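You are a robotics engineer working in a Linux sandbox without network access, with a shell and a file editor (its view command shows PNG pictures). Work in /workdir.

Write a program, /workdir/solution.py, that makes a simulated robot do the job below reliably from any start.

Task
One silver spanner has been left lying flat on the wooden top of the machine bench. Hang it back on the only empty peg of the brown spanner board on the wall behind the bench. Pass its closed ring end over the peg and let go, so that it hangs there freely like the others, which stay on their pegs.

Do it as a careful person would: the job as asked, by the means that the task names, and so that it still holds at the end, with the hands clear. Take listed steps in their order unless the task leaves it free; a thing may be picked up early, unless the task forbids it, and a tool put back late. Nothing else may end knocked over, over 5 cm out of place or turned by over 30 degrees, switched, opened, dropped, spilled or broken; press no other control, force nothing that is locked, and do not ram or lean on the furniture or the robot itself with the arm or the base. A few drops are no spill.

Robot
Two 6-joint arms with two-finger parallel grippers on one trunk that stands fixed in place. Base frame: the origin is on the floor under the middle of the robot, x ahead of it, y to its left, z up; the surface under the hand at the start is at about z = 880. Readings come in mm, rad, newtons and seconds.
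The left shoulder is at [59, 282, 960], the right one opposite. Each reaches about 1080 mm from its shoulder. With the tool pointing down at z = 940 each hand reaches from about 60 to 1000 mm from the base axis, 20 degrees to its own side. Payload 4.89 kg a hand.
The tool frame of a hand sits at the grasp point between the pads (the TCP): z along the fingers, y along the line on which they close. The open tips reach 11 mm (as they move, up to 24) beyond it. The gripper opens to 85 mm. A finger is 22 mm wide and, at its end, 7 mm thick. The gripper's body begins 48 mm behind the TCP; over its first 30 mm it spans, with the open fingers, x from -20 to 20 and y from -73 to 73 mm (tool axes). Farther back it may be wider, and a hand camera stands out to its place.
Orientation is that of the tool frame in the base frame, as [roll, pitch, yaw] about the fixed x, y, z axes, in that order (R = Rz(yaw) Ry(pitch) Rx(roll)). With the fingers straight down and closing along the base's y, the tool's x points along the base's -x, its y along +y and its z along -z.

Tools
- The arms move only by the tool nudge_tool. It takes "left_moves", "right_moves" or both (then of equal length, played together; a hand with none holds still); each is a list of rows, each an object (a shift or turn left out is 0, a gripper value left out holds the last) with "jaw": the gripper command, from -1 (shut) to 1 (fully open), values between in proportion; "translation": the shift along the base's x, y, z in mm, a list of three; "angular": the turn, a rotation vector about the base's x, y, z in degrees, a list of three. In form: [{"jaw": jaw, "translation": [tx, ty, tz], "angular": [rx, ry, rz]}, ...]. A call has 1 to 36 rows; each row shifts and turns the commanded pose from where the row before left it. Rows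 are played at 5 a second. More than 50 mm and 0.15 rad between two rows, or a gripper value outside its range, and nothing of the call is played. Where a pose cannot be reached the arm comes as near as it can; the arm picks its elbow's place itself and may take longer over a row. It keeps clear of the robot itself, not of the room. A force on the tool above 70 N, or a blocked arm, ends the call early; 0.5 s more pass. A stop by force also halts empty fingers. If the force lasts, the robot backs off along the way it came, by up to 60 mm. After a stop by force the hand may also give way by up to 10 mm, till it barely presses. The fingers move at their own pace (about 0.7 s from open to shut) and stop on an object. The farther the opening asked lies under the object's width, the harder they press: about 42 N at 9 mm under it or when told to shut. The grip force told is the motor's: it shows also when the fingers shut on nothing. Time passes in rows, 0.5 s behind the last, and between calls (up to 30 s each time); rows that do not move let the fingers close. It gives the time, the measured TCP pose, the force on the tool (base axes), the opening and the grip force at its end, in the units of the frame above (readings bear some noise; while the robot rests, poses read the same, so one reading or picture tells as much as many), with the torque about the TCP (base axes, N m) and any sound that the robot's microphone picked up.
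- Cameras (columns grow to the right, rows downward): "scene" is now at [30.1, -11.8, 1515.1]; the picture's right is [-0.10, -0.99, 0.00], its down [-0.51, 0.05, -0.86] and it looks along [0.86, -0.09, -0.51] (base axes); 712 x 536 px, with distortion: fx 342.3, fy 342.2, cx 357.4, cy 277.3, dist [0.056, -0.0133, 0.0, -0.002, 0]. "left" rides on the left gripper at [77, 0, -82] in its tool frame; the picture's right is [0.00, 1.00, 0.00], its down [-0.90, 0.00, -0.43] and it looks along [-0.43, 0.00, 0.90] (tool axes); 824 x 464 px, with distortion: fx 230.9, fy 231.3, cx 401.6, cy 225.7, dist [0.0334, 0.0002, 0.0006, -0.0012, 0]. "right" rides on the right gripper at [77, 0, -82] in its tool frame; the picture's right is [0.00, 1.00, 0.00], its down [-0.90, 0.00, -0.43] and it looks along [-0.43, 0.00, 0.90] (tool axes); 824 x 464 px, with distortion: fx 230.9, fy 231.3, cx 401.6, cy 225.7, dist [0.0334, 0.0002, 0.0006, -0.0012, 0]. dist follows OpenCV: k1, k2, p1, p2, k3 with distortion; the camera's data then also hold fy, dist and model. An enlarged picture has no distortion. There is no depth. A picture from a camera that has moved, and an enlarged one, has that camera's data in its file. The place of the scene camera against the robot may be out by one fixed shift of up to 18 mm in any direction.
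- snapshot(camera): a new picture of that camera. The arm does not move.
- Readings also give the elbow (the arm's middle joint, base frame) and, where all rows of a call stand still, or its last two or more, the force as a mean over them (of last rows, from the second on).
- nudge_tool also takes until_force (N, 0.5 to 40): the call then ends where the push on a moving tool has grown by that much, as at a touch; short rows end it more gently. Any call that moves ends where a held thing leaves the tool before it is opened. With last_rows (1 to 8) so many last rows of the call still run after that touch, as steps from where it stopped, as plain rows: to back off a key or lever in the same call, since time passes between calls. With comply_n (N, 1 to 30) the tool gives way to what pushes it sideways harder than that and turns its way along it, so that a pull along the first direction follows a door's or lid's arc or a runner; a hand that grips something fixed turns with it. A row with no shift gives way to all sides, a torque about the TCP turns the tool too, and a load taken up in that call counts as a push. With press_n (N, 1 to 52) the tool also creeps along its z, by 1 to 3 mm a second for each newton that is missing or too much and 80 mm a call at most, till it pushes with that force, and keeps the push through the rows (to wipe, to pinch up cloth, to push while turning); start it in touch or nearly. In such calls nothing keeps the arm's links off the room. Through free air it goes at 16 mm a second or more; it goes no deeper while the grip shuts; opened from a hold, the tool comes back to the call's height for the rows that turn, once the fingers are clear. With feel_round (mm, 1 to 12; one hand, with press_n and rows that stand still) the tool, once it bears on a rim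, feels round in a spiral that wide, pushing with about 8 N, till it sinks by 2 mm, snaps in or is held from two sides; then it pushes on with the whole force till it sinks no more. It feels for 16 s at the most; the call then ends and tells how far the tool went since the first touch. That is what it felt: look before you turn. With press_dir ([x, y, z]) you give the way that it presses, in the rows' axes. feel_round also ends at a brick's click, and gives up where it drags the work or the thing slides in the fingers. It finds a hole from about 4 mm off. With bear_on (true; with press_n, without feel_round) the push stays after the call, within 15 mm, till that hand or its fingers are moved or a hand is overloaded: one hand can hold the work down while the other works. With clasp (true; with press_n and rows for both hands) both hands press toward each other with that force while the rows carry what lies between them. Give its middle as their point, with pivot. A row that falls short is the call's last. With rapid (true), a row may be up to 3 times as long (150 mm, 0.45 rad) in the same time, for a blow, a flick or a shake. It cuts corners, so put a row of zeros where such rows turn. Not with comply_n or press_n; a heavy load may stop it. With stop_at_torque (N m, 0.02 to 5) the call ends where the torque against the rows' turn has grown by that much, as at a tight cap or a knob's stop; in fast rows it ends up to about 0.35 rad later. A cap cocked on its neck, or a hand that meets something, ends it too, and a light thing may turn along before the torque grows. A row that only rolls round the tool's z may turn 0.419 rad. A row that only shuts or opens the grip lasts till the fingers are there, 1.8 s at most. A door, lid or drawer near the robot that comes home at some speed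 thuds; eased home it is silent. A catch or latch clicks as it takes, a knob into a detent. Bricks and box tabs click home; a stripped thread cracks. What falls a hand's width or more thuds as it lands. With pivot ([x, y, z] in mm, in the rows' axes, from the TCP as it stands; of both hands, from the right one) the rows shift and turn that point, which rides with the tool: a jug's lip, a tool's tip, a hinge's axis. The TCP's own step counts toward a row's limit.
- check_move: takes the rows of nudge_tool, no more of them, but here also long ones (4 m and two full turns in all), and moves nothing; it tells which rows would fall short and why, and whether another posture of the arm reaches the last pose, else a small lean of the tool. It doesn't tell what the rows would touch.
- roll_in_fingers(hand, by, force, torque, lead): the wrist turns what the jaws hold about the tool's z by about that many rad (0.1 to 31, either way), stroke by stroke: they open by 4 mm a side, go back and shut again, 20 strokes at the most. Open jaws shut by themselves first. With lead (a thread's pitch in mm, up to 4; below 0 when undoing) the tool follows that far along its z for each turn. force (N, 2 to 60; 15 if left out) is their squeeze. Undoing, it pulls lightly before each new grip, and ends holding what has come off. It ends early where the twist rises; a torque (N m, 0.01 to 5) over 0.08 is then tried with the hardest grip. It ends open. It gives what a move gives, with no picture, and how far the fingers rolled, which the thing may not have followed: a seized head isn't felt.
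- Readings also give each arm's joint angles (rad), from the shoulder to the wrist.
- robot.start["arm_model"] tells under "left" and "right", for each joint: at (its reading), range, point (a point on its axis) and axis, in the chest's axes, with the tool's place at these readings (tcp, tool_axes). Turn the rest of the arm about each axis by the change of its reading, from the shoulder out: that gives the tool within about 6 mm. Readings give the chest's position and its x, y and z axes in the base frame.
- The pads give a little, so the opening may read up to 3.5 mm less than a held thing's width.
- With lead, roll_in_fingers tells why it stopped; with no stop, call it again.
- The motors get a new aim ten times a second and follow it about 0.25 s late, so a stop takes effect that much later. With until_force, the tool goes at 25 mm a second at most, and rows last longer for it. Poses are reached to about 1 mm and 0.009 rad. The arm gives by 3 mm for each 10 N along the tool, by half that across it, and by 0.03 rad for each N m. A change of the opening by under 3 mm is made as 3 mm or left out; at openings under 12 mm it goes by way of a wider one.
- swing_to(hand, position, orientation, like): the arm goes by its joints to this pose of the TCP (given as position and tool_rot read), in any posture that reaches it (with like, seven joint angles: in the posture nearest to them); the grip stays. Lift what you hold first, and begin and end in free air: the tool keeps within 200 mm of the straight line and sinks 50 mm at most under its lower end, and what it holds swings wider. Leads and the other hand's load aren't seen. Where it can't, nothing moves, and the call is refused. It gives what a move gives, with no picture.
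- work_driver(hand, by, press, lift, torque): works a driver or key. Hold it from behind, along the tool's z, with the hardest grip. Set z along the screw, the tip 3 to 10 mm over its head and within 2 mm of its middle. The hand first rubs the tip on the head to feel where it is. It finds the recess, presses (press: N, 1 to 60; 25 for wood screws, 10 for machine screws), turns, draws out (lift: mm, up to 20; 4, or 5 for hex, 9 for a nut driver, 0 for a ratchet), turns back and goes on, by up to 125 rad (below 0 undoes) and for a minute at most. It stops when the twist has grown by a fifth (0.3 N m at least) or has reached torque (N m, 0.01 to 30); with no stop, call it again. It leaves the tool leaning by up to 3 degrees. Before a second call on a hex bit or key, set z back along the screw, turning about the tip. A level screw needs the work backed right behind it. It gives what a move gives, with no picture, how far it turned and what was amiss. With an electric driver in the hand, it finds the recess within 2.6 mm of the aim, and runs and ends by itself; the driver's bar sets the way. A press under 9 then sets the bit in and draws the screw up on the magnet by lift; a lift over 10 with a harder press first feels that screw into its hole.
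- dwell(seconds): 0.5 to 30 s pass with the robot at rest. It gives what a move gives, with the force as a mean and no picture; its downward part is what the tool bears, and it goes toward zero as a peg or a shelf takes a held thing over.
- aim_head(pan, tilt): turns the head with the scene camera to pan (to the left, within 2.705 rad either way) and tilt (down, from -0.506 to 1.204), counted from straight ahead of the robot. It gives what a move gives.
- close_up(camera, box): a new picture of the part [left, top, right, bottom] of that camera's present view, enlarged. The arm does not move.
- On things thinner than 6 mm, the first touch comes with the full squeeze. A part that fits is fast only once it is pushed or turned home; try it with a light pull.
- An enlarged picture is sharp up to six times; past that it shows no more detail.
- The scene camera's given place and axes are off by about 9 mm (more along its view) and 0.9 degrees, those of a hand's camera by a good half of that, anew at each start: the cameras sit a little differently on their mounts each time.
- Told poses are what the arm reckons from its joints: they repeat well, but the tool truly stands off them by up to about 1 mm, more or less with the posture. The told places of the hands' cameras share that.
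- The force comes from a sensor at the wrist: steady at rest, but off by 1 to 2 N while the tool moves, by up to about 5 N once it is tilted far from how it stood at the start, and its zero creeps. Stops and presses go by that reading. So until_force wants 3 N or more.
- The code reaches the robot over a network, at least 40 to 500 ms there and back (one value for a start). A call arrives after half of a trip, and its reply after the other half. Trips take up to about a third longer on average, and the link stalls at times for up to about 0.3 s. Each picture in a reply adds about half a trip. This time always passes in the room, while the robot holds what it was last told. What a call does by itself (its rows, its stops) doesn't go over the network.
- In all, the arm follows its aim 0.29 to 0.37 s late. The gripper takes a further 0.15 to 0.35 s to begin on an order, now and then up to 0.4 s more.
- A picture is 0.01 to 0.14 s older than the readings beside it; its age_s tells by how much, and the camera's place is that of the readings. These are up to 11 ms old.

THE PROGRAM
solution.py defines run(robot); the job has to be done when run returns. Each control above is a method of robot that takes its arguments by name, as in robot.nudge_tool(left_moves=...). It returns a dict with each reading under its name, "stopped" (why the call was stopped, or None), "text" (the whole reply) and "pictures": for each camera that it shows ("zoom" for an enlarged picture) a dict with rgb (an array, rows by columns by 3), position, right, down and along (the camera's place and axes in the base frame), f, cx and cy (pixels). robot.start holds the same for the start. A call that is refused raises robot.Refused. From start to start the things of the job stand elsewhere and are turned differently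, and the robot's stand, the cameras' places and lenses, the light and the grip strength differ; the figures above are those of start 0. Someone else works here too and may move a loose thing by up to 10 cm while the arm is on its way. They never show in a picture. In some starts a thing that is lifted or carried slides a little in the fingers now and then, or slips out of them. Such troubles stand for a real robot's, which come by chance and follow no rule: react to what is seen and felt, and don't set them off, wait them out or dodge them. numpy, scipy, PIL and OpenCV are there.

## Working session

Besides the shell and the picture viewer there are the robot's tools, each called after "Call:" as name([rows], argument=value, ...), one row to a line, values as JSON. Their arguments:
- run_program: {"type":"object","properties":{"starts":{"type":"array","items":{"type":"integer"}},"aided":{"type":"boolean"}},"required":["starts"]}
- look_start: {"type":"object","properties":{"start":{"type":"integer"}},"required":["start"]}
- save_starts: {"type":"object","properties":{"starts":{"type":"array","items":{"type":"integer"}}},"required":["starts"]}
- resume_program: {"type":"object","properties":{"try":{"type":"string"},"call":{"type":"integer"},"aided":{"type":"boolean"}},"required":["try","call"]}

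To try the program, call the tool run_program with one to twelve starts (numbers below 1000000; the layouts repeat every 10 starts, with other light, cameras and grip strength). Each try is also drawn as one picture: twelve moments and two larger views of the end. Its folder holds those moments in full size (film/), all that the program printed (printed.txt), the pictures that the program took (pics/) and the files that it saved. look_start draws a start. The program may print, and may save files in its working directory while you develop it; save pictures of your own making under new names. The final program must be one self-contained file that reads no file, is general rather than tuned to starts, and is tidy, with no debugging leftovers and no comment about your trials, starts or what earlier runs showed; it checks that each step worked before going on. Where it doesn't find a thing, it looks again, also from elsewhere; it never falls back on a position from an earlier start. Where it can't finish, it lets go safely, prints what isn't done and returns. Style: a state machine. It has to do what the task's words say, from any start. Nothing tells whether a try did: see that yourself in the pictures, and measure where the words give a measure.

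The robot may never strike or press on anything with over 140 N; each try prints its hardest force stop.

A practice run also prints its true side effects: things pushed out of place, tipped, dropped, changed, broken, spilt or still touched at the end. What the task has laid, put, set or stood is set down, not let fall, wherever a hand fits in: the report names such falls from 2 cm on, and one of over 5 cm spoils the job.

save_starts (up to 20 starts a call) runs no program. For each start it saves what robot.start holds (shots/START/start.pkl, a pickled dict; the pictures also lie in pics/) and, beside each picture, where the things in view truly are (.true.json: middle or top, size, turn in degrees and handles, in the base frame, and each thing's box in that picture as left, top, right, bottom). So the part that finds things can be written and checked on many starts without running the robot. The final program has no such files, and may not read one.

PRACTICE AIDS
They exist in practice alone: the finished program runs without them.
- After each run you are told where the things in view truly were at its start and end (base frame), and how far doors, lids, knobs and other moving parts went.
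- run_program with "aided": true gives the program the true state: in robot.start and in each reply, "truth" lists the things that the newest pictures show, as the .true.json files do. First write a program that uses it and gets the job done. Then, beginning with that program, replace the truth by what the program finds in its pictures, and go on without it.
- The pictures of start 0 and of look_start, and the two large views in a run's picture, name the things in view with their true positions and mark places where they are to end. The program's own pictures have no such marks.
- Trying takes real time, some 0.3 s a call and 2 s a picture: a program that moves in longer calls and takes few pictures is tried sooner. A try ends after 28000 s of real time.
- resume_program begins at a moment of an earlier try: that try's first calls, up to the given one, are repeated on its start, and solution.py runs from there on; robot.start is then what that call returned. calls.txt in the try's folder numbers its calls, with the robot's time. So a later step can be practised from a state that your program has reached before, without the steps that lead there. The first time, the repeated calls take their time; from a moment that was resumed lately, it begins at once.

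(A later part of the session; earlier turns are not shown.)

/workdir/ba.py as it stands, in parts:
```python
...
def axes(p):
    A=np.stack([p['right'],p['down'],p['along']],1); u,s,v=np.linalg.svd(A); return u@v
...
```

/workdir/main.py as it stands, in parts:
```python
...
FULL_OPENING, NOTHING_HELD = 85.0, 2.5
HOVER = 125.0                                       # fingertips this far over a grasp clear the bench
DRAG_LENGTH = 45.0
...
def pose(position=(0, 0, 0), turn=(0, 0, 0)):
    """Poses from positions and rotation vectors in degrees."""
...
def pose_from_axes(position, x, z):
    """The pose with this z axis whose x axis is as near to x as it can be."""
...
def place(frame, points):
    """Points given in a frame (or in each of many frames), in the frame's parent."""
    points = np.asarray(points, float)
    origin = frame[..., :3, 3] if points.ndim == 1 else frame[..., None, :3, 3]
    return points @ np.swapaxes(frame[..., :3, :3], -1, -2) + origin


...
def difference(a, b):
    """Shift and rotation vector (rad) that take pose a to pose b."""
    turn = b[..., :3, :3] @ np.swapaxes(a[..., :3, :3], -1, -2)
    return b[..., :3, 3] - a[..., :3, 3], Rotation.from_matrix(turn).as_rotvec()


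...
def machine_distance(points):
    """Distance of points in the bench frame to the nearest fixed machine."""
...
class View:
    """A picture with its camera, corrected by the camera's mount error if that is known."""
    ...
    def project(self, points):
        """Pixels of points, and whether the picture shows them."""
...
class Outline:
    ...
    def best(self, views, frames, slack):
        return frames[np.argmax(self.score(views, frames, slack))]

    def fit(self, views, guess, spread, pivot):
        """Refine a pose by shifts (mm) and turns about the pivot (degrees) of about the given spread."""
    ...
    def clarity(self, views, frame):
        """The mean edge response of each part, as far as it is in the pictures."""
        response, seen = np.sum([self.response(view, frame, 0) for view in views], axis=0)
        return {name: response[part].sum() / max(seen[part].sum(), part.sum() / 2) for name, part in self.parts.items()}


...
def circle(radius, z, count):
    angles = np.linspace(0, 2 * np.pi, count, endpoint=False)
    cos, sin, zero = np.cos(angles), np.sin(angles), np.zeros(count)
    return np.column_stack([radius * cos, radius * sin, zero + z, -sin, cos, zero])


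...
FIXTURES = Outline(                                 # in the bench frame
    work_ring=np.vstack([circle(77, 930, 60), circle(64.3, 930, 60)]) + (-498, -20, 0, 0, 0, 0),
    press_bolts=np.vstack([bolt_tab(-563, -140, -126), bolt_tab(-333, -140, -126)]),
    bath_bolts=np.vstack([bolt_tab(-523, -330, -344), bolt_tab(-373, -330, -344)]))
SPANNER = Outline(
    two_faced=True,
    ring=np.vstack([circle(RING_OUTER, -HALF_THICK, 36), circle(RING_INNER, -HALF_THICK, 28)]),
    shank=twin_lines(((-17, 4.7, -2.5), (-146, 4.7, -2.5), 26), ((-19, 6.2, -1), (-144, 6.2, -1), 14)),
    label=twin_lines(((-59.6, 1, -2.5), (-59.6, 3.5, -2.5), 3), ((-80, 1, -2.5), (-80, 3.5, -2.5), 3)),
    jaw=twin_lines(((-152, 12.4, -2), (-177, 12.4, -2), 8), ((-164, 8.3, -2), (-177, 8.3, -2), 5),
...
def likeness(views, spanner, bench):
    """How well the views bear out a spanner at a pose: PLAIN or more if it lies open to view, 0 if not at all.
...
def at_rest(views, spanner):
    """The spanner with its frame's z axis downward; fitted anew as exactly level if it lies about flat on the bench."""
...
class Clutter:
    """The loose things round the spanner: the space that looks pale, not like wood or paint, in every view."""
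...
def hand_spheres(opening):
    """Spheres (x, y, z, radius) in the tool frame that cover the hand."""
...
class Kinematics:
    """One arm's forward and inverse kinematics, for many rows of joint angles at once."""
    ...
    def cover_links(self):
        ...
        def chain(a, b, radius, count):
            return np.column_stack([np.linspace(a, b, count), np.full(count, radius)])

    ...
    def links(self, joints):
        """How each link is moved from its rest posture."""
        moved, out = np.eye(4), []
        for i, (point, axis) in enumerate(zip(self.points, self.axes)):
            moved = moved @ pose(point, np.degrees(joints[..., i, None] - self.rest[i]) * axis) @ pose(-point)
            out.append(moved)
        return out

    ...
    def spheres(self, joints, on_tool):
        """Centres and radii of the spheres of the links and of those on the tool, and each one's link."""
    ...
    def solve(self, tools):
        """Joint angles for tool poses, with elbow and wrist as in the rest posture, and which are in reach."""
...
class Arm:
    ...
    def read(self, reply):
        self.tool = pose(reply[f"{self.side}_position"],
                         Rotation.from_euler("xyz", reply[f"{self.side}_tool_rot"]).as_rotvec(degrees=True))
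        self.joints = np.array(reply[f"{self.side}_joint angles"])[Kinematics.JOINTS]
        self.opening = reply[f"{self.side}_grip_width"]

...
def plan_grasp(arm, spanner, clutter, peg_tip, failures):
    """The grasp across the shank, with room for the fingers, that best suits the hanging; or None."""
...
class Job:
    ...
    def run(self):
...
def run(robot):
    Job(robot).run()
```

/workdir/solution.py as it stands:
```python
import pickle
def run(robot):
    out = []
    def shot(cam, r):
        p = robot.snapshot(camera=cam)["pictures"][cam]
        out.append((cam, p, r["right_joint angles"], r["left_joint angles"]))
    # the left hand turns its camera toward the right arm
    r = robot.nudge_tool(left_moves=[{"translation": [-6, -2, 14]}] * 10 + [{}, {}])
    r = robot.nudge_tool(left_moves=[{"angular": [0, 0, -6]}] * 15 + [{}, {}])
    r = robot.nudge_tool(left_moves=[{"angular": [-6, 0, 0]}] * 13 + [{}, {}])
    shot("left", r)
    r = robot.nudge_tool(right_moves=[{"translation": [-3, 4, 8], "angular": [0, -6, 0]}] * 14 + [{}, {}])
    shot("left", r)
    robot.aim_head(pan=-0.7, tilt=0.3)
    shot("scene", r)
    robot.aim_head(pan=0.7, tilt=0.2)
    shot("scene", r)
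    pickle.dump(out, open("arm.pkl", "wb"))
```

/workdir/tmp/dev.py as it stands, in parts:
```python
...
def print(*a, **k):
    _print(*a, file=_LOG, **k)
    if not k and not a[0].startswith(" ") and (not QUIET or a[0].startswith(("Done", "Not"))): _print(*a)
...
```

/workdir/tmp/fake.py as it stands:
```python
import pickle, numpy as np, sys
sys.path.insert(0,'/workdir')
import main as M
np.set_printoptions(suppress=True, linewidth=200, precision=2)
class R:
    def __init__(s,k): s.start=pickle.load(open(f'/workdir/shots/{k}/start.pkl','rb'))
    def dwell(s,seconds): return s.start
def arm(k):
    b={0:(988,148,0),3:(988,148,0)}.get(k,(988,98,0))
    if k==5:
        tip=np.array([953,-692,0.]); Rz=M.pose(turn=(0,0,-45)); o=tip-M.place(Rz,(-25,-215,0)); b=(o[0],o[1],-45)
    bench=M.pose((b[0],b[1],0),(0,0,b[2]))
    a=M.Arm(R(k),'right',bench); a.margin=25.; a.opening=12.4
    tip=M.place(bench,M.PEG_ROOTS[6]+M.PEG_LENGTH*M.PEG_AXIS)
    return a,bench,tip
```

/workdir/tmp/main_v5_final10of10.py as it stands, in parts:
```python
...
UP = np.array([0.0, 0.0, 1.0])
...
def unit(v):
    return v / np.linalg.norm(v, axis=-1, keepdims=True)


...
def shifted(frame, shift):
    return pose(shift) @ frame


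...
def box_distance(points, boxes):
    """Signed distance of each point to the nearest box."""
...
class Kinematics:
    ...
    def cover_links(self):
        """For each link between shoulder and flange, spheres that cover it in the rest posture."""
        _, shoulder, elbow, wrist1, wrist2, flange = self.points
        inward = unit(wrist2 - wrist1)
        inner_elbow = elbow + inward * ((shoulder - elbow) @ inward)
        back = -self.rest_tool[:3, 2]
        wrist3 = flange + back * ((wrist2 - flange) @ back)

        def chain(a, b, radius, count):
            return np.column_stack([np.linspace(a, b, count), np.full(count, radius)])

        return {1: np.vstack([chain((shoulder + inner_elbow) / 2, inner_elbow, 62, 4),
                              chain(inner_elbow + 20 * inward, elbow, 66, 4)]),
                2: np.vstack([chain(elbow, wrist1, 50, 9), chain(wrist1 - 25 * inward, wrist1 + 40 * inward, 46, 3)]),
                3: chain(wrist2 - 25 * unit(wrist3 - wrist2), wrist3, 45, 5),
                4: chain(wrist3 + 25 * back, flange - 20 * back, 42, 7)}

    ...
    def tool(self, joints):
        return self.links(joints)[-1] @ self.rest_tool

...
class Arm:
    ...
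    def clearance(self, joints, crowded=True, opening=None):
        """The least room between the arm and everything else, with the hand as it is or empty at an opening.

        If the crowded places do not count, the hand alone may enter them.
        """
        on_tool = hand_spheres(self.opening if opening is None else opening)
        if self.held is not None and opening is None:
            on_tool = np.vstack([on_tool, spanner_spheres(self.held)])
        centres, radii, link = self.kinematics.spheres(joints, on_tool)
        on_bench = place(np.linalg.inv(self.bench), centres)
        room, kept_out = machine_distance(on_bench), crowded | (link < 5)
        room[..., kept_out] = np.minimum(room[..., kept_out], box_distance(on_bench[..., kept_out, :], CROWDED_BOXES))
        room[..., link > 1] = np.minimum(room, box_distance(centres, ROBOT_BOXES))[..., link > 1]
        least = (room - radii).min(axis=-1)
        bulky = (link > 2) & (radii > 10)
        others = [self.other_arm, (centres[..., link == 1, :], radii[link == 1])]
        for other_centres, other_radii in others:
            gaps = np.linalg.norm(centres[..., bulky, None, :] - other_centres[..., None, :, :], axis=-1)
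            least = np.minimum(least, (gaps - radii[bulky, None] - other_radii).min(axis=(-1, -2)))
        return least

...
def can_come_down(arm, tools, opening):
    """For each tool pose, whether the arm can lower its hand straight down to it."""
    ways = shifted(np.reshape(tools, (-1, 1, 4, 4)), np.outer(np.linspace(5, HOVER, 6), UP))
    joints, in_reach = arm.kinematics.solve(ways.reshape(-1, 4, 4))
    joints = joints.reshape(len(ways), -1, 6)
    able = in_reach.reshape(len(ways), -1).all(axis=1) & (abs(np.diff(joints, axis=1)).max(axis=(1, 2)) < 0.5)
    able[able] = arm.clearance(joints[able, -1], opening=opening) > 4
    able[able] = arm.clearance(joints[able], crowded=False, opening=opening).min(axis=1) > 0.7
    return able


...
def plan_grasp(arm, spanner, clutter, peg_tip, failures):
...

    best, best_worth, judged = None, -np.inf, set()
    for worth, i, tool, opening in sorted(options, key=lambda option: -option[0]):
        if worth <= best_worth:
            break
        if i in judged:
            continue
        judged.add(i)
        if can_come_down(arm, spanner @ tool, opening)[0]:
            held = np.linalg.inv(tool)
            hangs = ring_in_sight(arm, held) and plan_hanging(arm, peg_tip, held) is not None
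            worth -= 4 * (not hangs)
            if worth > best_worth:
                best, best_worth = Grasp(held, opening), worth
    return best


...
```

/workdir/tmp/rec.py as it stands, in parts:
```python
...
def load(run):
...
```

```bash
cd /workdir; cp main.py solution.py; cat > tmp/t_armview.py <<'EOF'
import sys, pickle, numpy as np, cv2, importlib
sys.path.insert(0,'/workdir')
from main import *
start = pickle.load(open('/workdir/shots/7/start.pkl','rb'))
shots = pickle.load(open('/workdir/runs/032_start7/arm.pkl','rb'))
tiles=[]
for n,(cam,p,qr,ql) in enumerate(shots):
    v = View(p)
    side = 'left' if n==3 else 'right'
    k = Kinematics(start, side)
    q = np.array(ql if n==3 else qr)[Kinematics.JOINTS]
    c,r,link = k.spheres(q, hand_spheres(85))
    S=3
    img = cv2.resize(p['rgb'], None, fx=S, fy=S, interpolation=cv2.INTER_CUBIC)
    mask = np.zeros(img.shape[:2], np.uint8)
    for ci,ri,li in zip(c,r,link):
        d = ci - v.origin; D=np.linalg.norm(d)
        f = pose_from_axes(v.origin + d*(1-(ri/D)**2), (0.3,0.2,0.9), d)
        ring = place(f, circle(ri*np.sqrt(1-(ri/D)**2),0,40)[:,:3])
        px,seen = v.project(ring)
        if (d@v.pose[:3,2])>80: cv2.fillPoly(mask,[((px+0.5)*S).astype(np.int32)],255)
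    cs,_=cv2.findContours(mask,cv2.RETR_LIST,cv2.CHAIN_APPROX_NONE)
    cv2.drawContours(img,cs,-1,(255,255,0),1)
    w1 = place(k.links(q)[3], k.points[3]); u,vv = (v.project(w1)[0]+0.5)*S
    cv2.circle(img,(int(u),int(vv)),3,(255,0,0),-1)
    W,H = (640,480) if cam=='left' else (1100,825)
    x0=int(np.clip(u-W/2,0,img.shape[1]-W)); y0=int(np.clip(vv-H*0.4,0,img.shape[0]-H))
    tiles.append(cv2.resize(img[y0:y0+H,x0:x0+W],(720,540)))
cv2.imwrite('/workdir/tmp/armview.png', np.vstack([np.hstack(tiles[:2]),np.hstack(tiles[2:])])[...,::-1])
EOF
python tmp/t_armview.py
```

```text
(no output)
```

View /workdir/tmp/armview.png

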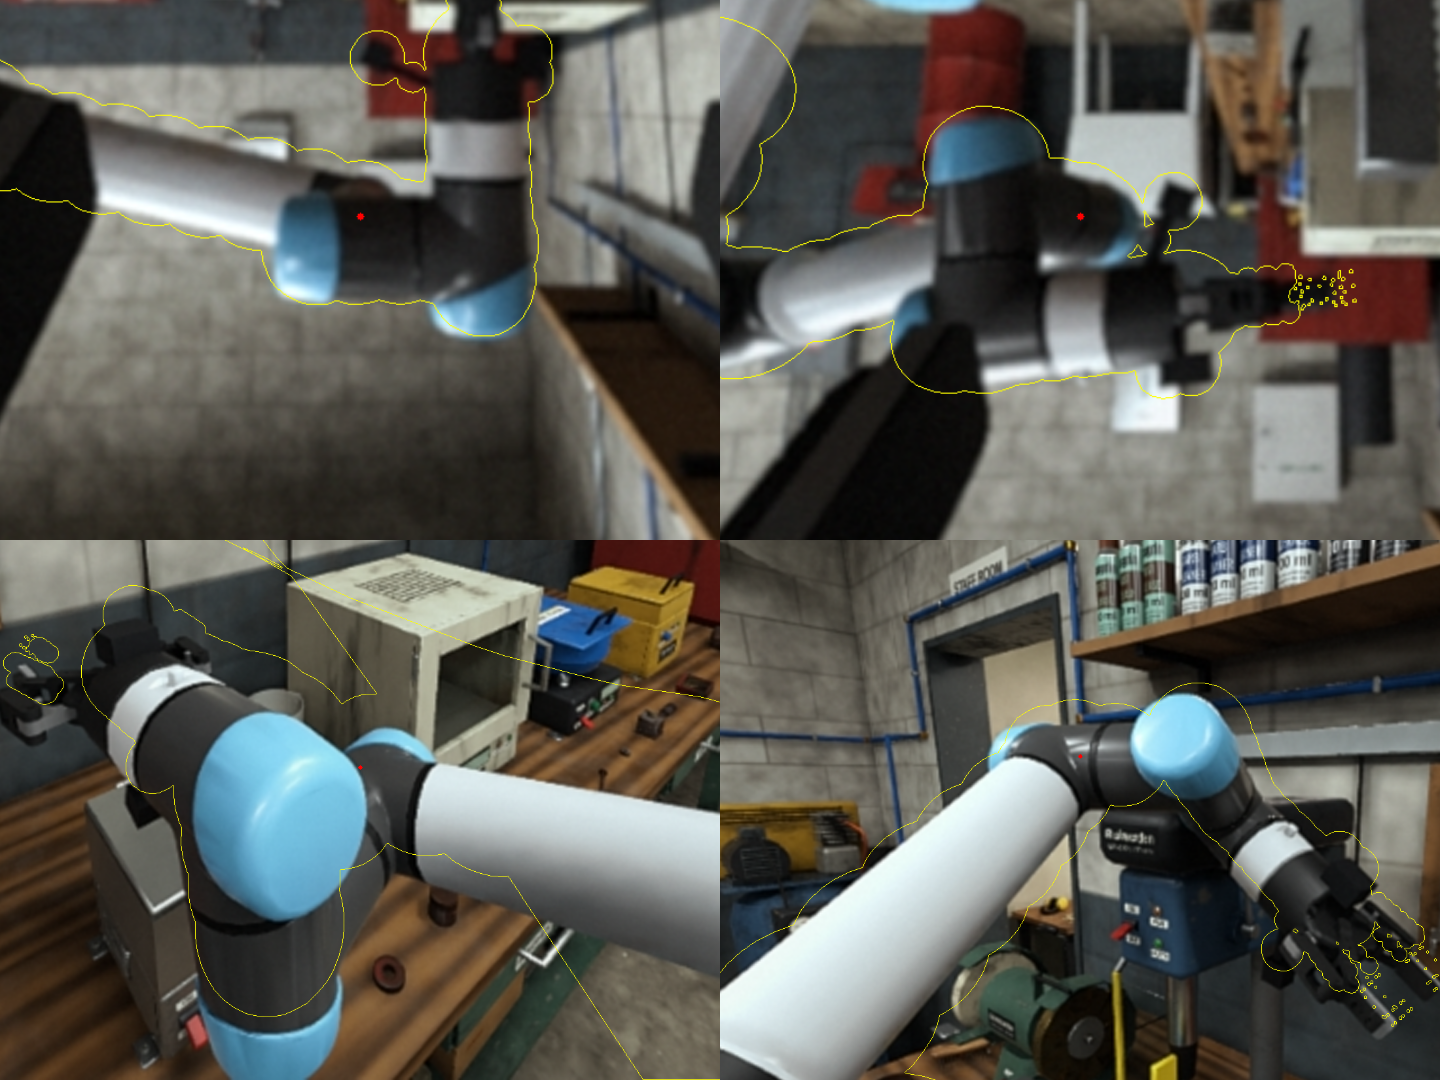

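```bash
cd /workdir; cat tmp/sim.py; echo -------; cat tmp/t_map.py; echo ------; cat tmp/rec.py; ls runs/026_start11*/rec.pkl runs/02[2-5]*/rec.pkl
```

```text
"""An ideal offline arm: travel() jumps along the route; no pictures."""
import sys; sys.path.insert(0,'/workdir/tmp')
from fake import *
import time
def job(k):
    a,bench,tip=arm(k); a.opening=85.
    j=M.Job(a.robot); j.arm=a; j.bench=bench; j.peg_tip=tip
    a.trace=[]
    def follow(path, step, **k):
        q=a.joints
        a.tool=path[-1]; a.joints=a._goal
    orig=a.route
    def travel(goal, rise=0.):
        t=time.time()
        r=a.route(a.joints, goal)
        a.trace.append((a.joints,r or [],time.time()-t))
        if r is None: return False
        a.joints=goal; a.tool=a.kinematics.tool(goal); return True
    a.travel=travel
    a.close_up=lambda p: type('V',(),dict(origin=(a.tool@a.camera)[:3,3]))
    return j
if __name__=='__main__':
  for k in (3,5,7):
    j=job(k); a=j.arm
    for rnd in (0,1):
        for spot in M.place(j.bench,M.SEARCH_SPOTS):
            t=time.time(); v=j.views_round(spot,190,M.SEARCH_STANCES+(40*rnd,0,0))
            print(len(v),'(%.0f)'%(time.time()-t),end=' ')
        print()
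    for p in ((-657,-160),(-600,-150),(-400,-150),(-217,-7),(-63,11),(-130,-154),(-265,-53),(-200,100),(-40,-300)):
        mid=M.place(j.bench,(*p,883)); t=time.time(); v=j.views_round(mid,115,M.CLOSE_STANCES)
        print(p,'%.0fs'%(time.time()-t),*[((x.origin-mid)@j.bench[:3,:3]).round().astype(int).tolist() for x in v])
    print(k,'routes',len(a.trace),'max t',max(t for *_,t in a.trace), np.bincount([len(r) for _,r,_ in a.trace]))
-------
import sys; sys.path.insert(0,'/workdir/tmp')
from fake import *
from multiprocessing import Pool
import time
class Free:
    def distance(s,p): return np.full(p.shape[:-1],np.inf)
def one(arg):
    k,x,y,yaw=arg
    a,bench,tip=arm(k); a.opening=85.
    h=np.radians(yaw)
    sp=bench@M.pose_from_axes((x,y,883.5),(np.cos(h),np.sin(h),0),-M.UP)@M.pose(-M.SPANNER_MIDDLE)
    ax=M.place(np.linalg.inv(bench)@sp,np.linspace((10,0,0),(-177,0,0),20))
    if M.machine_distance(ax).min()<8: return ' '
    g=M.plan_grasp(a,sp,Free(),tip,[])
    if g is not None:
        return 'G' if M.ring_in_sight(a,g.held) and M.plan_hanging(a,tip,g.held) is not None else 'g'
    return '.' if M.plan_drag(a,sp,Free(),[]) is None else 'd'
if __name__=='__main__':
    k=int(sys.argv[1]); xs=(-40,-80,-150,-230); ys=(150,70,10,-50,-130,-250,-400,-520)
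    args=[(k,x,y,yaw) for x in xs for y in ys for yaw in (0,90)]
    t=time.time()
    with Pool(2) as p: r=p.map(one,args,chunksize=1)
    r=np.array(r).reshape(len(xs),len(ys),2)
    print('     ',' '.join('%4d'%y for y in ys))
    for x,row in zip(xs,r): print('%5d'%x,' '.join("  "+"".join(c) for c in row))
    print(time.time()-t)
------
import sys, pickle, glob, json, numpy as np
sys.path.insert(0,'/workdir')
import main as M, util
np.set_printoptions(suppress=True, linewidth=200, precision=2)
def load(run):
    d=f'/workdir/runs/{run}'
    recs=pickle.load(open(d+'/rec.pkl','rb'))
    files=sorted(glob.glob(d+'/pics/*_zoom.json'), key=lambda f:int(f.split('/')[-1].split('_')[0]))
    js=[json.load(open(f)) for f in files]
    P=np.array([M.pose_from_axes(j['position'],j['right'],j['along']) for j in js]); at=0
    for r in recs:
        r['files']=[]
        for p,fl in r['views']:
            e=abs((P@r['mount']-p)[:,:3]*(100,100,100,1)).max(axis=(1,2)); e[:at]=1e9
            i=int(np.argmax(e<0.3)) if (e<0.3).any() else None
            if i is None: continue
            at=i+1; r['files'].append((files[i][:-5],fl))
    return recs
def views(r):
    return [M.View(util.load(f),r['mount'],fl) for f,fl in r['files']]
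runs/022_start0/rec.pkl
runs/022_start5/rec.pkl
runs/022_start6/rec.pkl
runs/023_start1/rec.pkl
runs/023_start3/rec.pkl
runs/023_start8/rec.pkl
runs/023_start9/rec.pkl
runs/024_start3/rec.pkl
runs/024_start4/rec.pkl
runs/024_start5/rec.pkl
runs/025_start0/rec.pkl
runs/025_start7/rec.pkl
runs/026_start110/rec.pkl
runs/026_start111/rec.pkl
runs/026_start112/rec.pkl
runs/026_start113/rec.pkl
runs/026_start114/rec.pkl
runs/026_start115/rec.pkl
runs/026_start116/rec.pkl
runs/026_start117/rec.pkl
runs/026_start118/rec.pkl
runs/026_start119/rec.pkl
```

```bash
cd /workdir; cat tmp/fake.py; python - <<'EOF'
import re
s=open('main.py').read()
s=s.replace('''HOVER = 125.0 ''','''LINK_ALLOWANCE = 14.0                               # extra room kept round the arm's links
HOVER = 125.0 ''')
s=s.replace("np.full(count, radius)])","np.full(count, radius + LINK_ALLOWANCE)])")
open('main.py','w').write(s)
EOF
diff main.py solution.py
cat > tmp/t_links.py <<'EOF'
import sys; sys.path.insert(0,'/workdir/tmp')
from fake import *
import rec, glob
from multiprocessing import Pool
def one(run):
    k=int(run.split('start')[1])%10; out=[]
    for r in rec.load(run):
        if r['reach']!=115 or len(r['files'])<2: continue
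        views=rec.views(r)
        g=r['guess']; rolls = g @ M.pose(turn=np.outer(np.arange(0, 180, 10), (1, 0, 0)))
        sp=M.SPANNER.fit(views,M.SPANNER.best(views,rolls,1.5),(3,3,3,6,2,1.5),M.SPANNER_MIDDLE)
        if M.likeness(views,sp,r['bench'])<M.FAINT: continue
        sp=M.at_rest(views,sp)
        if abs(sp[2,1])>0.34: continue
        nearby=M.FIXTURES.fit(views,r['bench'],(4,4,0,0,0,0),np.zeros(3))
        bench=nearby if max(M.FIXTURES.clarity(views,nearby).values())>0.25 else r['bench']
        cl=M.Clutter(views,sp,r['wood'])
        line=f"{run[:3]}_{run[9:]:4s} {M.place(np.linalg.inv(bench)@sp,M.SPANNER_MIDDLE)[:2].round()}"
        for allow in (0,14):
            M.LINK_ALLOWANCE=allow
            a,_,_=arm(k); a.bench=bench; a.mount=r['mount']; a.opening=85.
            p=M.plan_grasp(a,sp,cl,r['peg_tip'],r['failures'])
            if p is None: line+=' | None'; continue
            q=a.kinematics.solve((sp@np.linalg.inv(p.held))[None])[0][0]
            c,rad,link=a.kinematics.spheres(q,M.hand_spheres(p.opening))
            d=M.machine_distance(M.place(np.linalg.inv(bench),c))-rad+allow*(link<5)
            t=np.degrees(M.difference(np.eye(4),p.held)[1]).round().astype(int)
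            line+=f" | {p.held[0,3]:.0f} {t.tolist()} {p.opening:.0f} links {[int(d[link==i].min()) for i in (2,3,4)]}"
        out.append(line)
    return out
if __name__=='__main__':
    runs=[p.split('/')[3] for p in sorted(glob.glob('/workdir/runs/02[456]*/rec.pkl'))]
    with Pool(2) as p:
        for o in p.imap(one,runs): print(*o,sep='\n',flush=True)
EOF
OMP_NUM_THREADS=1 timeout 570 python tmp/t_links.py
```

```text
import pickle, numpy as np, sys
sys.path.insert(0,'/workdir')
import main as M
np.set_printoptions(suppress=True, linewidth=200, precision=2)
class R:
    def __init__(s,k): s.start=pickle.load(open(f'/workdir/shots/{k}/start.pkl','rb'))
    def dwell(s,seconds): return s.start
def arm(k):
    b={0:(988,148,0),3:(988,148,0)}.get(k,(988,98,0))
    if k==5:
        tip=np.array([953,-692,0.]); Rz=M.pose(turn=(0,0,-45)); o=tip-M.place(Rz,(-25,-215,0)); b=(o[0],o[1],-45)
    bench=M.pose((b[0],b[1],0),(0,0,b[2]))
    a=M.Arm(R(k),'right',bench); a.margin=25.; a.opening=12.4
    tip=M.place(bench,M.PEG_ROOTS[6]+M.PEG_LENGTH*M.PEG_AXIS)
    return a,bench,tip
77d76
< LINK_ALLOWANCE = 14.0                               # extra room kept round the arm's links
619c618
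<             return np.column_stack([np.linspace(a, b, count), np.full(count, radius + LINK_ALLOWANCE)])
---
>             return np.column_stack([np.linspace(a, b, count), np.full(count, radius)])
024_3    [-616. -150.] | 72 [0, 0, 0] 24 links [33, 81, 79] | 80 [-5, 0, 0] 24 links [39, 60, 62]
024_3    [-412. -194.] | 96 [-5, 0, 0] 24 links [12, 54, 86] | 96 [-5, 0, 0] 24 links [12, 54, 86]
024_3    [-412. -195.] | 96 [0, 0, 0] 24 links [10, 63, 64] | 96 [-5, 0, 0] 24 links [12, 54, 86]
024_3    [-211. -305.] | 96 [0, 0, 0] 24 links [27, 16, 93] | 96 [-5, 0, 0] 24 links [38, 34, 105]
024_3    [-208. -305.] | 96 [0, 0, 0] 24 links [27, 17, 96] | 96 [-5, 0, 0] 24 links [39, 36, 109]
024_4    [-600. -150.] | 76 [0, 0, 0] 24 links [33, 68, 71] | 80 [-5, 0, 0] 24 links [38, 48, 50]
024_4    [-242. -175.] | 96 [0, 0, 0] 24 links [20, 81, 84] | 96 [5, 0, 0] 24 links [35, 62, 66]
024_4    [-196. -227.] | 96 [0, 0, 0] 24 links [31, 66, 142] | 96 [5, 0, 0] 24 links [24, 46, 133]
024_4    [-151. -210.] | 96 [0, 0, 0] 24 links [30, 85, 118] | 96 [5, 0, 0] 24 links [29, 88, 127]
024_4    [-266. -227.] | 96 [0, 0, 0] 24 links [11, 71, 110] | 96 [5, 0, 0] 24 links [23, 67, 110]
024_5    [-404. -152.] | 76 [0, 0, 0] 24 links [15, 22, 22] | 63 [5, -10, 0] 24 links [18, 60, 63]
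024_5    [-200. -255.] | 96 [0, 0, 0] 24 links [40, 27, 118] | 96 [5, 0, 0] 24 links [26, 15, 102]
024_5    [-210. -199.] | 96 [0, 0, 0] 24 links [40, 57, 132] | 96 [5, 0, 0] 24 links [26, 50, 126]
025_0    [-658. -159.] | 96 [0, 0, 0] 24 links [50, 113, 95] | 96 [5, 0, 0] 24 links [61, 136, 104]
025_0    [-611. -196.] | 96 [0, 0, 0] 24 links [30, 108, 100] | 96 [5, 0, 0] 24 links [39, 109, 100]
025_0    [-238. -258.] | 96 [0, 0, 0] 24 links [19, 30, 84] | 96 [-5, 0, 0] 24 links [34, 40, 94]
025_0    [-235. -261.] | 96 [0, 0, 0] 24 links [19, 29, 84] | 96 [-5, 0, 0] 24 links [34, 39, 95]
025_0    [-249. -260.] | 96 [0, 0, 0] 24 links [13, 29, 72] | 96 [-5, 0, 0] 24 links [31, 37, 81]
025_0    [-238. -258.] | 96 [0, 0, 0] 24 links [19, 30, 84] | 96 [-5, 0, 0] 24 links [34, 40, 95]
025_7    [-624. -150.] | 76 [0, 0, 0] 24 links [46, 84, 81] | 80 [-5, 0, 0] 24 links [49, 67, 69]
025_7    [-237. -255.] | 96 [0, 0, 0] 24 links [15, 37, 86] | 96 [-5, 0, 0] 24 links [34, 46, 97]
025_7    [-236. -253.] | 96 [0, 0, 0] 24 links [15, 38, 88] | 96 [-5, 0, 0] 24 links [35, 47, 98]
025_7    [-248. -260.] | 96 [0, 0, 0] 24 links [11, 34, 73] | 96 [-5, 0, 0] 24 links [27, 42, 82]
025_7    [-236. -254.] | 96 [0, 0, 0] 24 links [15, 38, 87] | 96 [-5, 0, 0] 24 links [35, 47, 98]
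026_110  [-656. -158.] | 96 [0, 0, 0] 24 links [49, 111, 94] | 96 [5, 0, 0] 24 links [59, 133, 102]
026_111  [-598. -151.] | 76 [0, 0, 0] 24 links [32, 66, 69] | 80 [-5, 0, 0] 24 links [38, 47, 48]
026_112  [-620. -150.] | 72 [0, 0, 0] 24 links [46, 85, 81] | 80 [-5, 0, 0] 24 links [47, 64, 66]
026_113  [-616. -150.] | 72 [0, 0, 0] 24 links [34, 81, 79] | 80 [-5, 0, 0] 24 links [39, 60, 62]
026_113  [-621. -151.] | 76 [0, 0, 0] 24 links [34, 83, 80] | 84 [-5, 0, 0] 24 links [39, 63, 65]
026_113  [-283. -214.] | 96 [0, 0, 0] 24 links [10, 57, 92] | 96 [-5, 0, 0] 24 links [24, 71, 103]
026_113  [-283. -214.] | 96 [0, 0, 0] 24 links [10, 56, 92] | 96 [-5, 0, 0] 24 links [24, 71, 102]
026_113  [-235. -280.] | 96 [0, 0, 0] 24 links [20, 21, 80] | 96 [-5, 0, 0] 24 links [35, 36, 93]
026_113  [-219. -292.] | 96 [0, 0, 0] 24 links [26, 17, 88] | 96 [-5, 0, 0] 24 links [37, 34, 101]
026_114  [-600. -150.] | 76 [0, 0, 0] 24 links [34, 68, 71] | 80 [-5, 0, 0] 24 links [39, 49, 50]
026_115  [-404. -152.] | 76 [0, 0, 0] 24 links [15, 23, 22] | 63 [5, -10, 0] 24 links [18, 61, 64]
026_116  [-622. -161.] | 96 [0, 0, 0] 24 links [51, 96, 86] | 96 [5, 0, 0] 24 links [53, 87, 84]
026_116  [-574. -193.] | 96 [0, 0, 0] 24 links [32, 97, 93] | 96 [5, 0, 0] 24 links [32, 80, 81]
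026_117  [-624. -150.] | 76 [0, 0, 0] 24 links [46, 85, 81] | 80 [-5, 0, 0] 24 links [49, 67, 69]
026_117  [-483. -173.] | 96 [0, 0, 0] 24 links [11, 37, 37] | 95 [-5, 10, 0] 24 links [10, 23, 22]
026_118  [-496. -151.] | 76 [0, 0, 0] 24 links [15, 27, 26] | 63 [5, -10, 0] 24 links [22, 35, 36]
026_119  [-590. -163.] | 72 [0, 0, 0] 24 links [30, 72, 75] | 76 [5, 0, 0] 24 links [33, 93, 83]
```

```bash
cd /workdir; cp tmp/main_v5_final10of10.py main.py; python - <<'EOF'
s=open('main.py').read()
def rep(a,b):
    global s
    assert s.count(a)==1,(a,s.count(a))
    s=s.replace(a,b)
rep('''HOVER = 125.0 ''','''LINK_ALLOWANCE = 14.0                               # extra room between the arm's links and the machines
HOVER = 125.0 ''')
rep("chain(elbow, wrist1, 50, 9), chain(wrist1 - 25 * inward, wrist1 + 40 * inward, 46, 3)]),","chain(elbow, wrist1, 50, 13), chain(wrist1 - 25 * inward, wrist1 + 40 * inward, 50, 3)]),")
rep("room, kept_out = machine_distance(on_bench), crowded | (link < 5)","room, kept_out = machine_distance(on_bench) - LINK_ALLOWANCE * (link < 5), crowded | (link < 5)")
rep("np.outer(np.linspace(5, HOVER, 6), UP)","np.outer(np.linspace(0, HOVER, 6), UP)")
rep("if can_come_down(arm, spanner @ tool, opening)[0]:","if can_come_down(arm, shifted(spanner @ tool, support), opening)[0]:")
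open('main.py','w').write(s)
EOF
awk 'length>120' main.py
sed -i 's/+allow\*(link<5)//' tmp/t_links.py
OMP_NUM_THREADS=1 timeout 570 python tmp/t_links.py
```

```text
024_3    [-616. -150.] | 72 [0, 0, 0] 24 links [29, 81, 79] | 72 [0, 0, 0] 24 links [29, 81, 79]
024_3    [-412. -194.] | 96 [-5, 0, 0] 24 links [12, 54, 86] | 95 [-5, 10, 0] 24 links [27, 77, 85]
024_3    [-412. -195.] | 96 [0, 0, 0] 24 links [10, 63, 64] | 95 [-5, 10, 0] 24 links [27, 77, 84]
024_3    [-211. -305.] | 96 [0, 0, 0] 24 links [25, 16, 93] | 96 [0, 0, 0] 24 links [25, 16, 93]
024_3    [-208. -305.] | 96 [0, 0, 0] 24 links [26, 17, 96] | 96 [0, 0, 0] 24 links [26, 17, 96]
024_4    [-600. -150.] | 76 [0, 0, 0] 24 links [29, 68, 71] | 76 [0, 0, 0] 24 links [29, 68, 71]
024_4    [-242. -175.] | 96 [0, 0, 0] 24 links [19, 81, 84] | 96 [0, 0, 0] 24 links [19, 81, 84]
024_4    [-196. -227.] | 96 [0, 0, 0] 24 links [30, 66, 142] | 96 [0, 0, 0] 24 links [30, 66, 142]
024_4    [-151. -210.] | 96 [0, 0, 0] 24 links [30, 85, 118] | 96 [0, 0, 0] 24 links [30, 85, 118]
024_4    [-266. -227.] | 96 [0, 0, 0] 24 links [11, 71, 110] | 95 [0, -10, 0] 24 links [32, 90, 95]
024_5    [-404. -152.] | 76 [0, 0, 0] 24 links [11, 22, 22] | 63 [5, -10, 0] 24 links [18, 60, 63]
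024_5    [-200. -255.] | 96 [0, 0, 0] 24 links [38, 27, 118] | 96 [0, 0, 0] 24 links [38, 27, 118]
024_5    [-210. -199.] | 96 [0, 0, 0] 24 links [37, 57, 132] | 96 [0, 0, 0] 24 links [37, 57, 132]
025_0    [-658. -159.] | 96 [0, 0, 0] 24 links [46, 113, 95] | 96 [0, 0, 0] 24 links [46, 113, 95]
025_0    [-611. -196.] | 96 [0, 0, 0] 24 links [26, 108, 100] | 96 [0, 0, 0] 24 links [26, 108, 100]
025_0    [-238. -258.] | 96 [0, 0, 0] 24 links [15, 30, 84] | 96 [0, 0, 0] 24 links [15, 30, 84]
025_0    [-235. -261.] | 96 [0, 0, 0] 24 links [15, 29, 84] | 96 [0, 0, 0] 24 links [15, 29, 84]
025_0    [-249. -260.] | 96 [0, 0, 0] 24 links [11, 29, 72] | 94 [0, 10, 0] 24 links [20, 61, 92]
025_0    [-238. -258.] | 96 [0, 0, 0] 24 links [15, 30, 84] | 96 [0, 0, 0] 24 links [15, 30, 84]
025_7    [-624. -150.] | 76 [0, 0, 0] 24 links [42, 84, 81] | 76 [0, 0, 0] 24 links [42, 84, 81]
025_7    [-237. -255.] | 96 [0, 0, 0] 24 links [13, 37, 86] | 60 [0, 0, 0] 24 links [15, 60, 111]
025_7    [-236. -253.] | 96 [0, 0, 0] 24 links [13, 38, 88] | 68 [0, 0, 0] 24 links [14, 56, 107]
025_7    [-248. -260.] | 96 [0, 0, 0] 24 links [10, 34, 73] | 94 [0, 10, 0] 24 links [17, 67, 93]
025_7    [-236. -254.] | 96 [0, 0, 0] 24 links [13, 38, 87] | 64 [0, 0, 0] 24 links [14, 58, 109]
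026_110  [-656. -158.] | 96 [0, 0, 0] 24 links [45, 111, 94] | 96 [0, 0, 0] 24 links [45, 111, 94]
026_111  [-598. -151.] | 76 [0, 0, 0] 24 links [28, 66, 69] | 76 [0, 0, 0] 24 links [28, 66, 69]
026_112  [-620. -150.] | 72 [0, 0, 0] 24 links [42, 85, 81] | 72 [0, 0, 0] 24 links [42, 85, 81]
026_113  [-616. -150.] | 72 [0, 0, 0] 24 links [30, 81, 79] | 72 [0, 0, 0] 24 links [30, 81, 79]
026_113  [-621. -151.] | 76 [0, 0, 0] 24 links [30, 83, 80] | 76 [0, 0, 0] 24 links [30, 83, 80]
026_113  [-283. -214.] | 96 [0, 0, 0] 24 links [10, 57, 92] | 96 [-5, 0, 0] 24 links [22, 71, 103]
026_113  [-283. -214.] | 96 [0, 0, 0] 24 links [10, 56, 92] | 96 [-5, 0, 0] 24 links [22, 71, 102]
026_113  [-235. -280.] | 96 [0, 0, 0] 24 links [17, 21, 80] | 96 [0, 0, 0] 24 links [17, 21, 80]
026_113  [-219. -292.] | 96 [0, 0, 0] 24 links [22, 17, 88] | 96 [0, 0, 0] 24 links [22, 17, 88]
026_114  [-600. -150.] | 76 [0, 0, 0] 24 links [30, 68, 71] | 76 [0, 0, 0] 24 links [30, 68, 71]
026_115  [-404. -152.] | 76 [0, 0, 0] 24 links [11, 23, 22] | 63 [5, -10, 0] 24 links [18, 61, 64]
026_116  [-622. -161.] | 96 [0, 0, 0] 24 links [47, 96, 86] | 96 [0, 0, 0] 24 links [47, 96, 86]
026_116  [-574. -193.] | 96 [0, 0, 0] 24 links [28, 97, 93] | 96 [0, 0, 0] 24 links [28, 97, 93]
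026_117  [-624. -150.] | 76 [0, 0, 0] 24 links [42, 85, 81] | 76 [0, 0, 0] 24 links [42, 85, 81]
026_117  [-483. -173.] | 96 [0, 0, 0] 24 links [10, 37, 37] | 95 [0, -10, 0] 24 links [22, 51, 54]
026_118  [-496. -151.] | 76 [0, 0, 0] 24 links [11, 27, 26] | 63 [5, -10, 0] 24 links [21, 35, 36]
026_119  [-590. -163.] | 72 [0, 0, 0] 24 links [26, 72, 75] | 72 [0, 0, 0] 24 links [26, 72, 75]
```

```bash
cd /workdir; sed -n 30,42p runs/027_start1888/calls.txt | tr '\n' ';'; echo; sed -n 30,40p runs/027_start7595/calls.txt | tr '\n' ';'
cat > solution.py <<'EOF'
def run(robot):
    r = robot.dwell(seconds=0.5)
    print(r["right_position"], r["right_joint angles"], r["right_grip_width"])
EOF
```

```text
30 90.5 s nudge_tool;31 92.8 s nudge_tool;32 95.0 s nudge_tool;33 98.5 s nudge_tool;34 98.7 s close_up;35 103.9 s nudge_tool;36 104.1 s close_up;37 106.2 s nudge_tool;38 110.1 s nudge_tool;39 113.5 s nudge_tool;40 115.8 s nudge_tool;41 121.1 s nudge_tool;42 125.4 s nudge_tool;
30 80.3 s nudge_tool;31 80.4 s close_up;32 82.5 s nudge_tool;33 84.4 s nudge_tool;34 86.2 s nudge_tool;35 90.0 s nudge_tool;36 93.5 s nudge_tool;37 95.7 s nudge_tool;38 99.9 s nudge_tool;39 101.6 s dwell;40 104.2 s nudge_tool;
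```

Call:
resume_program(try="027_start7595", call=37, aided=true)

```text
start 7595: the program ran to its end; ended at 97 s after 1 calls; force stops 0; side effects: wall spanner is still touched; picture: runs/033_start7595/film.png
truly, at the start (base frame, mm): spanner middle [732.0, -378.0, 883.0], turned 45.0 degrees; seventh spanner peg top [953.0, -692.0, 1547.0], turned -135.0 degrees; arbor press ram middle [757.0, -219.0, 1175.0], slid to 0.0 (shut 0.0, open 78.0); arbor press lever middle [795.0, -354.0, 1342.0], turned to 0.0 degrees (shut 0.0, open 124.0); ultrasonic bath switch middle [456.0, -427.0, 919.0], turned to -25.0 degrees (shut -25.0, open 25.0); ultrasonic bath lid middle [451.0, -592.0, 1078.0], turned to -0.0 degrees (shut 0.0, open 100.0); ultrasonic timer dial middle [413.0, -477.0, 920.0], turned to 0.0 degrees (shut 0.0, open 60.0); cream case bearing middle [722.0, -467.0, 958.0], slid to 0.0 (shut 0.0, open 10.0); ultrasonic start button middle [369.0, -524.0, 935.0], slid to -0.0 (shut 0.0, open 5.0); crankcase half middle [722.0, -467.0, 917.0], turned 45.0 degrees
truly, at the end (base frame, mm): spanner middle [732.0, -379.0, 883.0], turned 45.0 degrees; seventh spanner peg top [953.0, -692.0, 1547.0], turned -135.0 degrees; crankcase half middle [722.0, -467.0, 917.0], turned 45.0 degrees; cream case bearing middle [722.0, -467.0, 958.0], slid to 0.0 (shut 0.0, open 10.0); ultrasonic bath switch middle [456.0, -427.0, 919.0], turned to -25.0 degrees (shut -25.0, open 25.0); bearings drawer middle [848.0, -141.0, 748.0], slid to 0.0 (shut 0.0, open 336.0); arbor press ram middle [757.0, -219.0, 1175.0], slid to 0.0 (shut 0.0, open 78.0); ultrasonic bath lid middle [451.0, -592.0, 1078.0], turned to -0.0 degrees (shut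 0.0, open 100.0); shop rag middle [1110.0, -202.0, 881.0], its own corners [[1107.0, -346.0, 881.0], [1250.0, -210.0, 881.0], [1115.0, -65.0, 881.0], [971.0, -200.0, 881.0]], 100% lying open; drilled mounting plate middle [962.0, 0.0, 886.0], turned 33.0 degrees; arbor press lever middle [795.0, -354.0, 1342.0], turned to 0.0 degrees (shut 0.0, open 124.0)
truly, parts that move: arbor press ram slides from 0 (shut) to 78 (open) mm: 0 at the start, 0 to 0 on the way, 0 at the end; arbor press lever turns from 0 (shut) to 124 (open) degrees: 0 at the start, 0 to 0 on the way, 0 at the end; ultrasonic bath switch turns from -25 (shut) to 25 (open) degrees: -25 at the start, -25 to -25 on the way, -25 at the end; ultrasonic bath lid turns from 0 (shut) to 100 (open) degrees: -0 at the start, -0 to -0 on the way, -0 at the end; ultrasonic timer dial turns from 0 (shut) to 60 (open) degrees: 0 at the start, 0 to 0 on the way, 0 at the end; cream case bearing slides from 0 (shut) to 10 (open) mm: 0 at the start, 0 to 0 on the way, 0 at the end; ultrasonic start button slides from 0 (shut) to 5 (open) mm: -0 at the start, -0 to -0 on the way, -0 at the end; bearings drawer slides from 0 (shut) to 336 (open) mm: 0 at the start, 0 to 0 on the way, 0 at the end
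[727.9, -376.4, 903.3] [-0.138, 0.515, 0.0, 1.548, 2.065, 1.567, 0.648] 12.7
```

```bash
cd /workdir; cp tmp/main_v5_final10of10.py solution.py; cat > tmp/t_lid2.py <<'EOF'
import sys; sys.path.insert(0,'/workdir/tmp')
from fake import *
np.set_printoptions(precision=1)
def rep(k,q,bench=None):
    a,b,_=arm(k); b=b if bench is None else bench
    K=a.kinematics; q=np.array(q); L=K.links(q); inv=np.linalg.inv(b)
    P=[M.place(inv@l,p) for l,p in zip(L,K.points)]; ax=(inv@L[3])[:3,:3]@K.axes[3]
    print('layout',k,'tool',M.place(inv,K.tool(q)[:3,3]),'elbow',P[2],'w1',P[3],'w2',P[4],'w1axis',ax.round(2).tolist())
    lid=np.array([(-558,-340,-655,-345,880,1086)],float); handle=np.array([(-550,-521,-565,-435,880,1128)],float)
    s=np.arange(-70,130,10); out=M.unit(P[3]-P[4])
    print(' along w1 axis (out..in)', dict(zip((-s).tolist(), M.box_distance(P[3]-s[:,None]*out,lid).round().astype(int).tolist())))
    t=np.arange(-40,200,20); f=M.unit(P[2]-P[3])
    print(' forearm lid', dict(zip(t.tolist(), M.box_distance(P[3]+t[:,None]*f,lid).round().astype(int).tolist())))
    print(' forearm handle', dict(zip(t.tolist(), M.box_distance(P[3]+t[:,None]*f,handle).round().astype(int).tolist())))
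rep(7,[0.316,0.368,1.768,2.138,1.571,2.635],M.pose((988,100,0)))
rep(5,[-0.138,0.515,1.548,2.065,1.567,0.648])
EOF
python tmp/t_lid2.py
```

```text
layout 7 tool [-414.1 -211.1  904.8] elbow [-784.8 -465.8 1356.6] w1 [-470.1 -363.  1146.6] w2 [-509.6 -242.3 1146.6] w1axis [0.31, -0.95, -0.0]
 along w1 axis (out..in) {70: 61, 60: 61, 50: 61, 40: 61, 30: 61, 20: 61, 10: 61, 0: 61, -10: 61, -20: 61, -30: 62, -40: 64, -50: 67, -60: 72, -70: 78, -80: 84, -90: 91, -100: 98, -110: 106, -120: 114}
 forearm lid {-40: 39, -20: 50, 0: 61, 20: 71, 40: 82, 60: 93, 80: 103, 100: 114, 120: 125, 140: 138, 160: 152, 180: 167}
 forearm handle {-40: 117, -20: 103, 0: 90, 20: 81, 40: 76, 60: 76, 80: 80, 100: 85, 120: 94, 140: 105, 160: 119, 180: 134}
layout 5 tool [-407.1 -151.3  902.8] elbow [-685.8 -522.3 1329.9] w1 [-410.2 -314.  1144.6] w2 [-486.8 -212.6 1144.6] w1axis [0.6, -0.8, -0.0]
 along w1 axis (out..in) {70: 59, 60: 59, 50: 59, 40: 59, 30: 59, 20: 61, 10: 63, 0: 66, -10: 70, -20: 75, -30: 80, -40: 86, -50: 92, -60: 98, -70: 105, -80: 112, -90: 118, -100: 125, -110: 132, -120: 140}
 forearm lid {-40: 66, -20: 64, 0: 66, 20: 71, 40: 78, 60: 87, 80: 96, 100: 106, 120: 115, 140: 125, 160: 134, 180: 144}
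 forearm handle {-40: 199, -20: 182, 0: 165, 20: 149, 40: 134, 60: 121, 80: 110, 100: 102, 120: 97, 140: 96, 160: 99, 180: 105}
```

```bash
cd /workdir; python - <<'EOF'
s=open('main.py').read()
a="wrist1 + 40 * inward, 50, 3)"; assert s.count(a)==1
open('main.py','w').write(s.replace(a,"wrist1 + 40 * inward, 42, 3)"))
EOF
sed -i 's/for allow in (0,14)/for allow in (14,)/' tmp/t_links.py
OMP_NUM_THREADS=1 timeout 500 python tmp/t_links.py | awk '{print}' | grep -v "\[0, 0, 0\] 24 links \[[2-9][0-9]"
```

```text
024_3    [-412. -194.] | 95 [-5, 10, 0] 24 links [27, 77, 85]
024_3    [-412. -195.] | 95 [-5, 10, 0] 24 links [27, 77, 84]
024_4    [-266. -227.] | 95 [0, -10, 0] 24 links [32, 90, 95]
024_5    [-404. -152.] | 63 [5, -10, 0] 24 links [18, 60, 63]
025_0    [-238. -258.] | 96 [0, 0, 0] 24 links [19, 30, 84]
025_0    [-249. -260.] | 84 [0, 0, 0] 24 links [15, 35, 81]
025_0    [-238. -258.] | 96 [0, 0, 0] 24 links [19, 30, 84]
025_7    [-237. -255.] | 96 [0, 0, 0] 24 links [15, 37, 86]
025_7    [-236. -253.] | 96 [0, 0, 0] 24 links [15, 38, 88]
025_7    [-248. -260.] | 56 [0, 0, 0] 24 links [15, 59, 105]
025_7    [-236. -254.] | 96 [0, 0, 0] 24 links [15, 38, 87]
026_113  [-283. -214.] | 96 [-5, 0, 0] 24 links [24, 71, 103]
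026_113  [-283. -214.] | 96 [-5, 0, 0] 24 links [24, 71, 102]
026_115  [-404. -152.] | 63 [5, -10, 0] 24 links [18, 61, 64]
026_117  [-483. -173.] | 95 [0, -10, 0] 24 links [22, 51, 54]
026_118  [-496. -151.] | 76 [0, 0, 0] 24 links [19, 27, 26]
```

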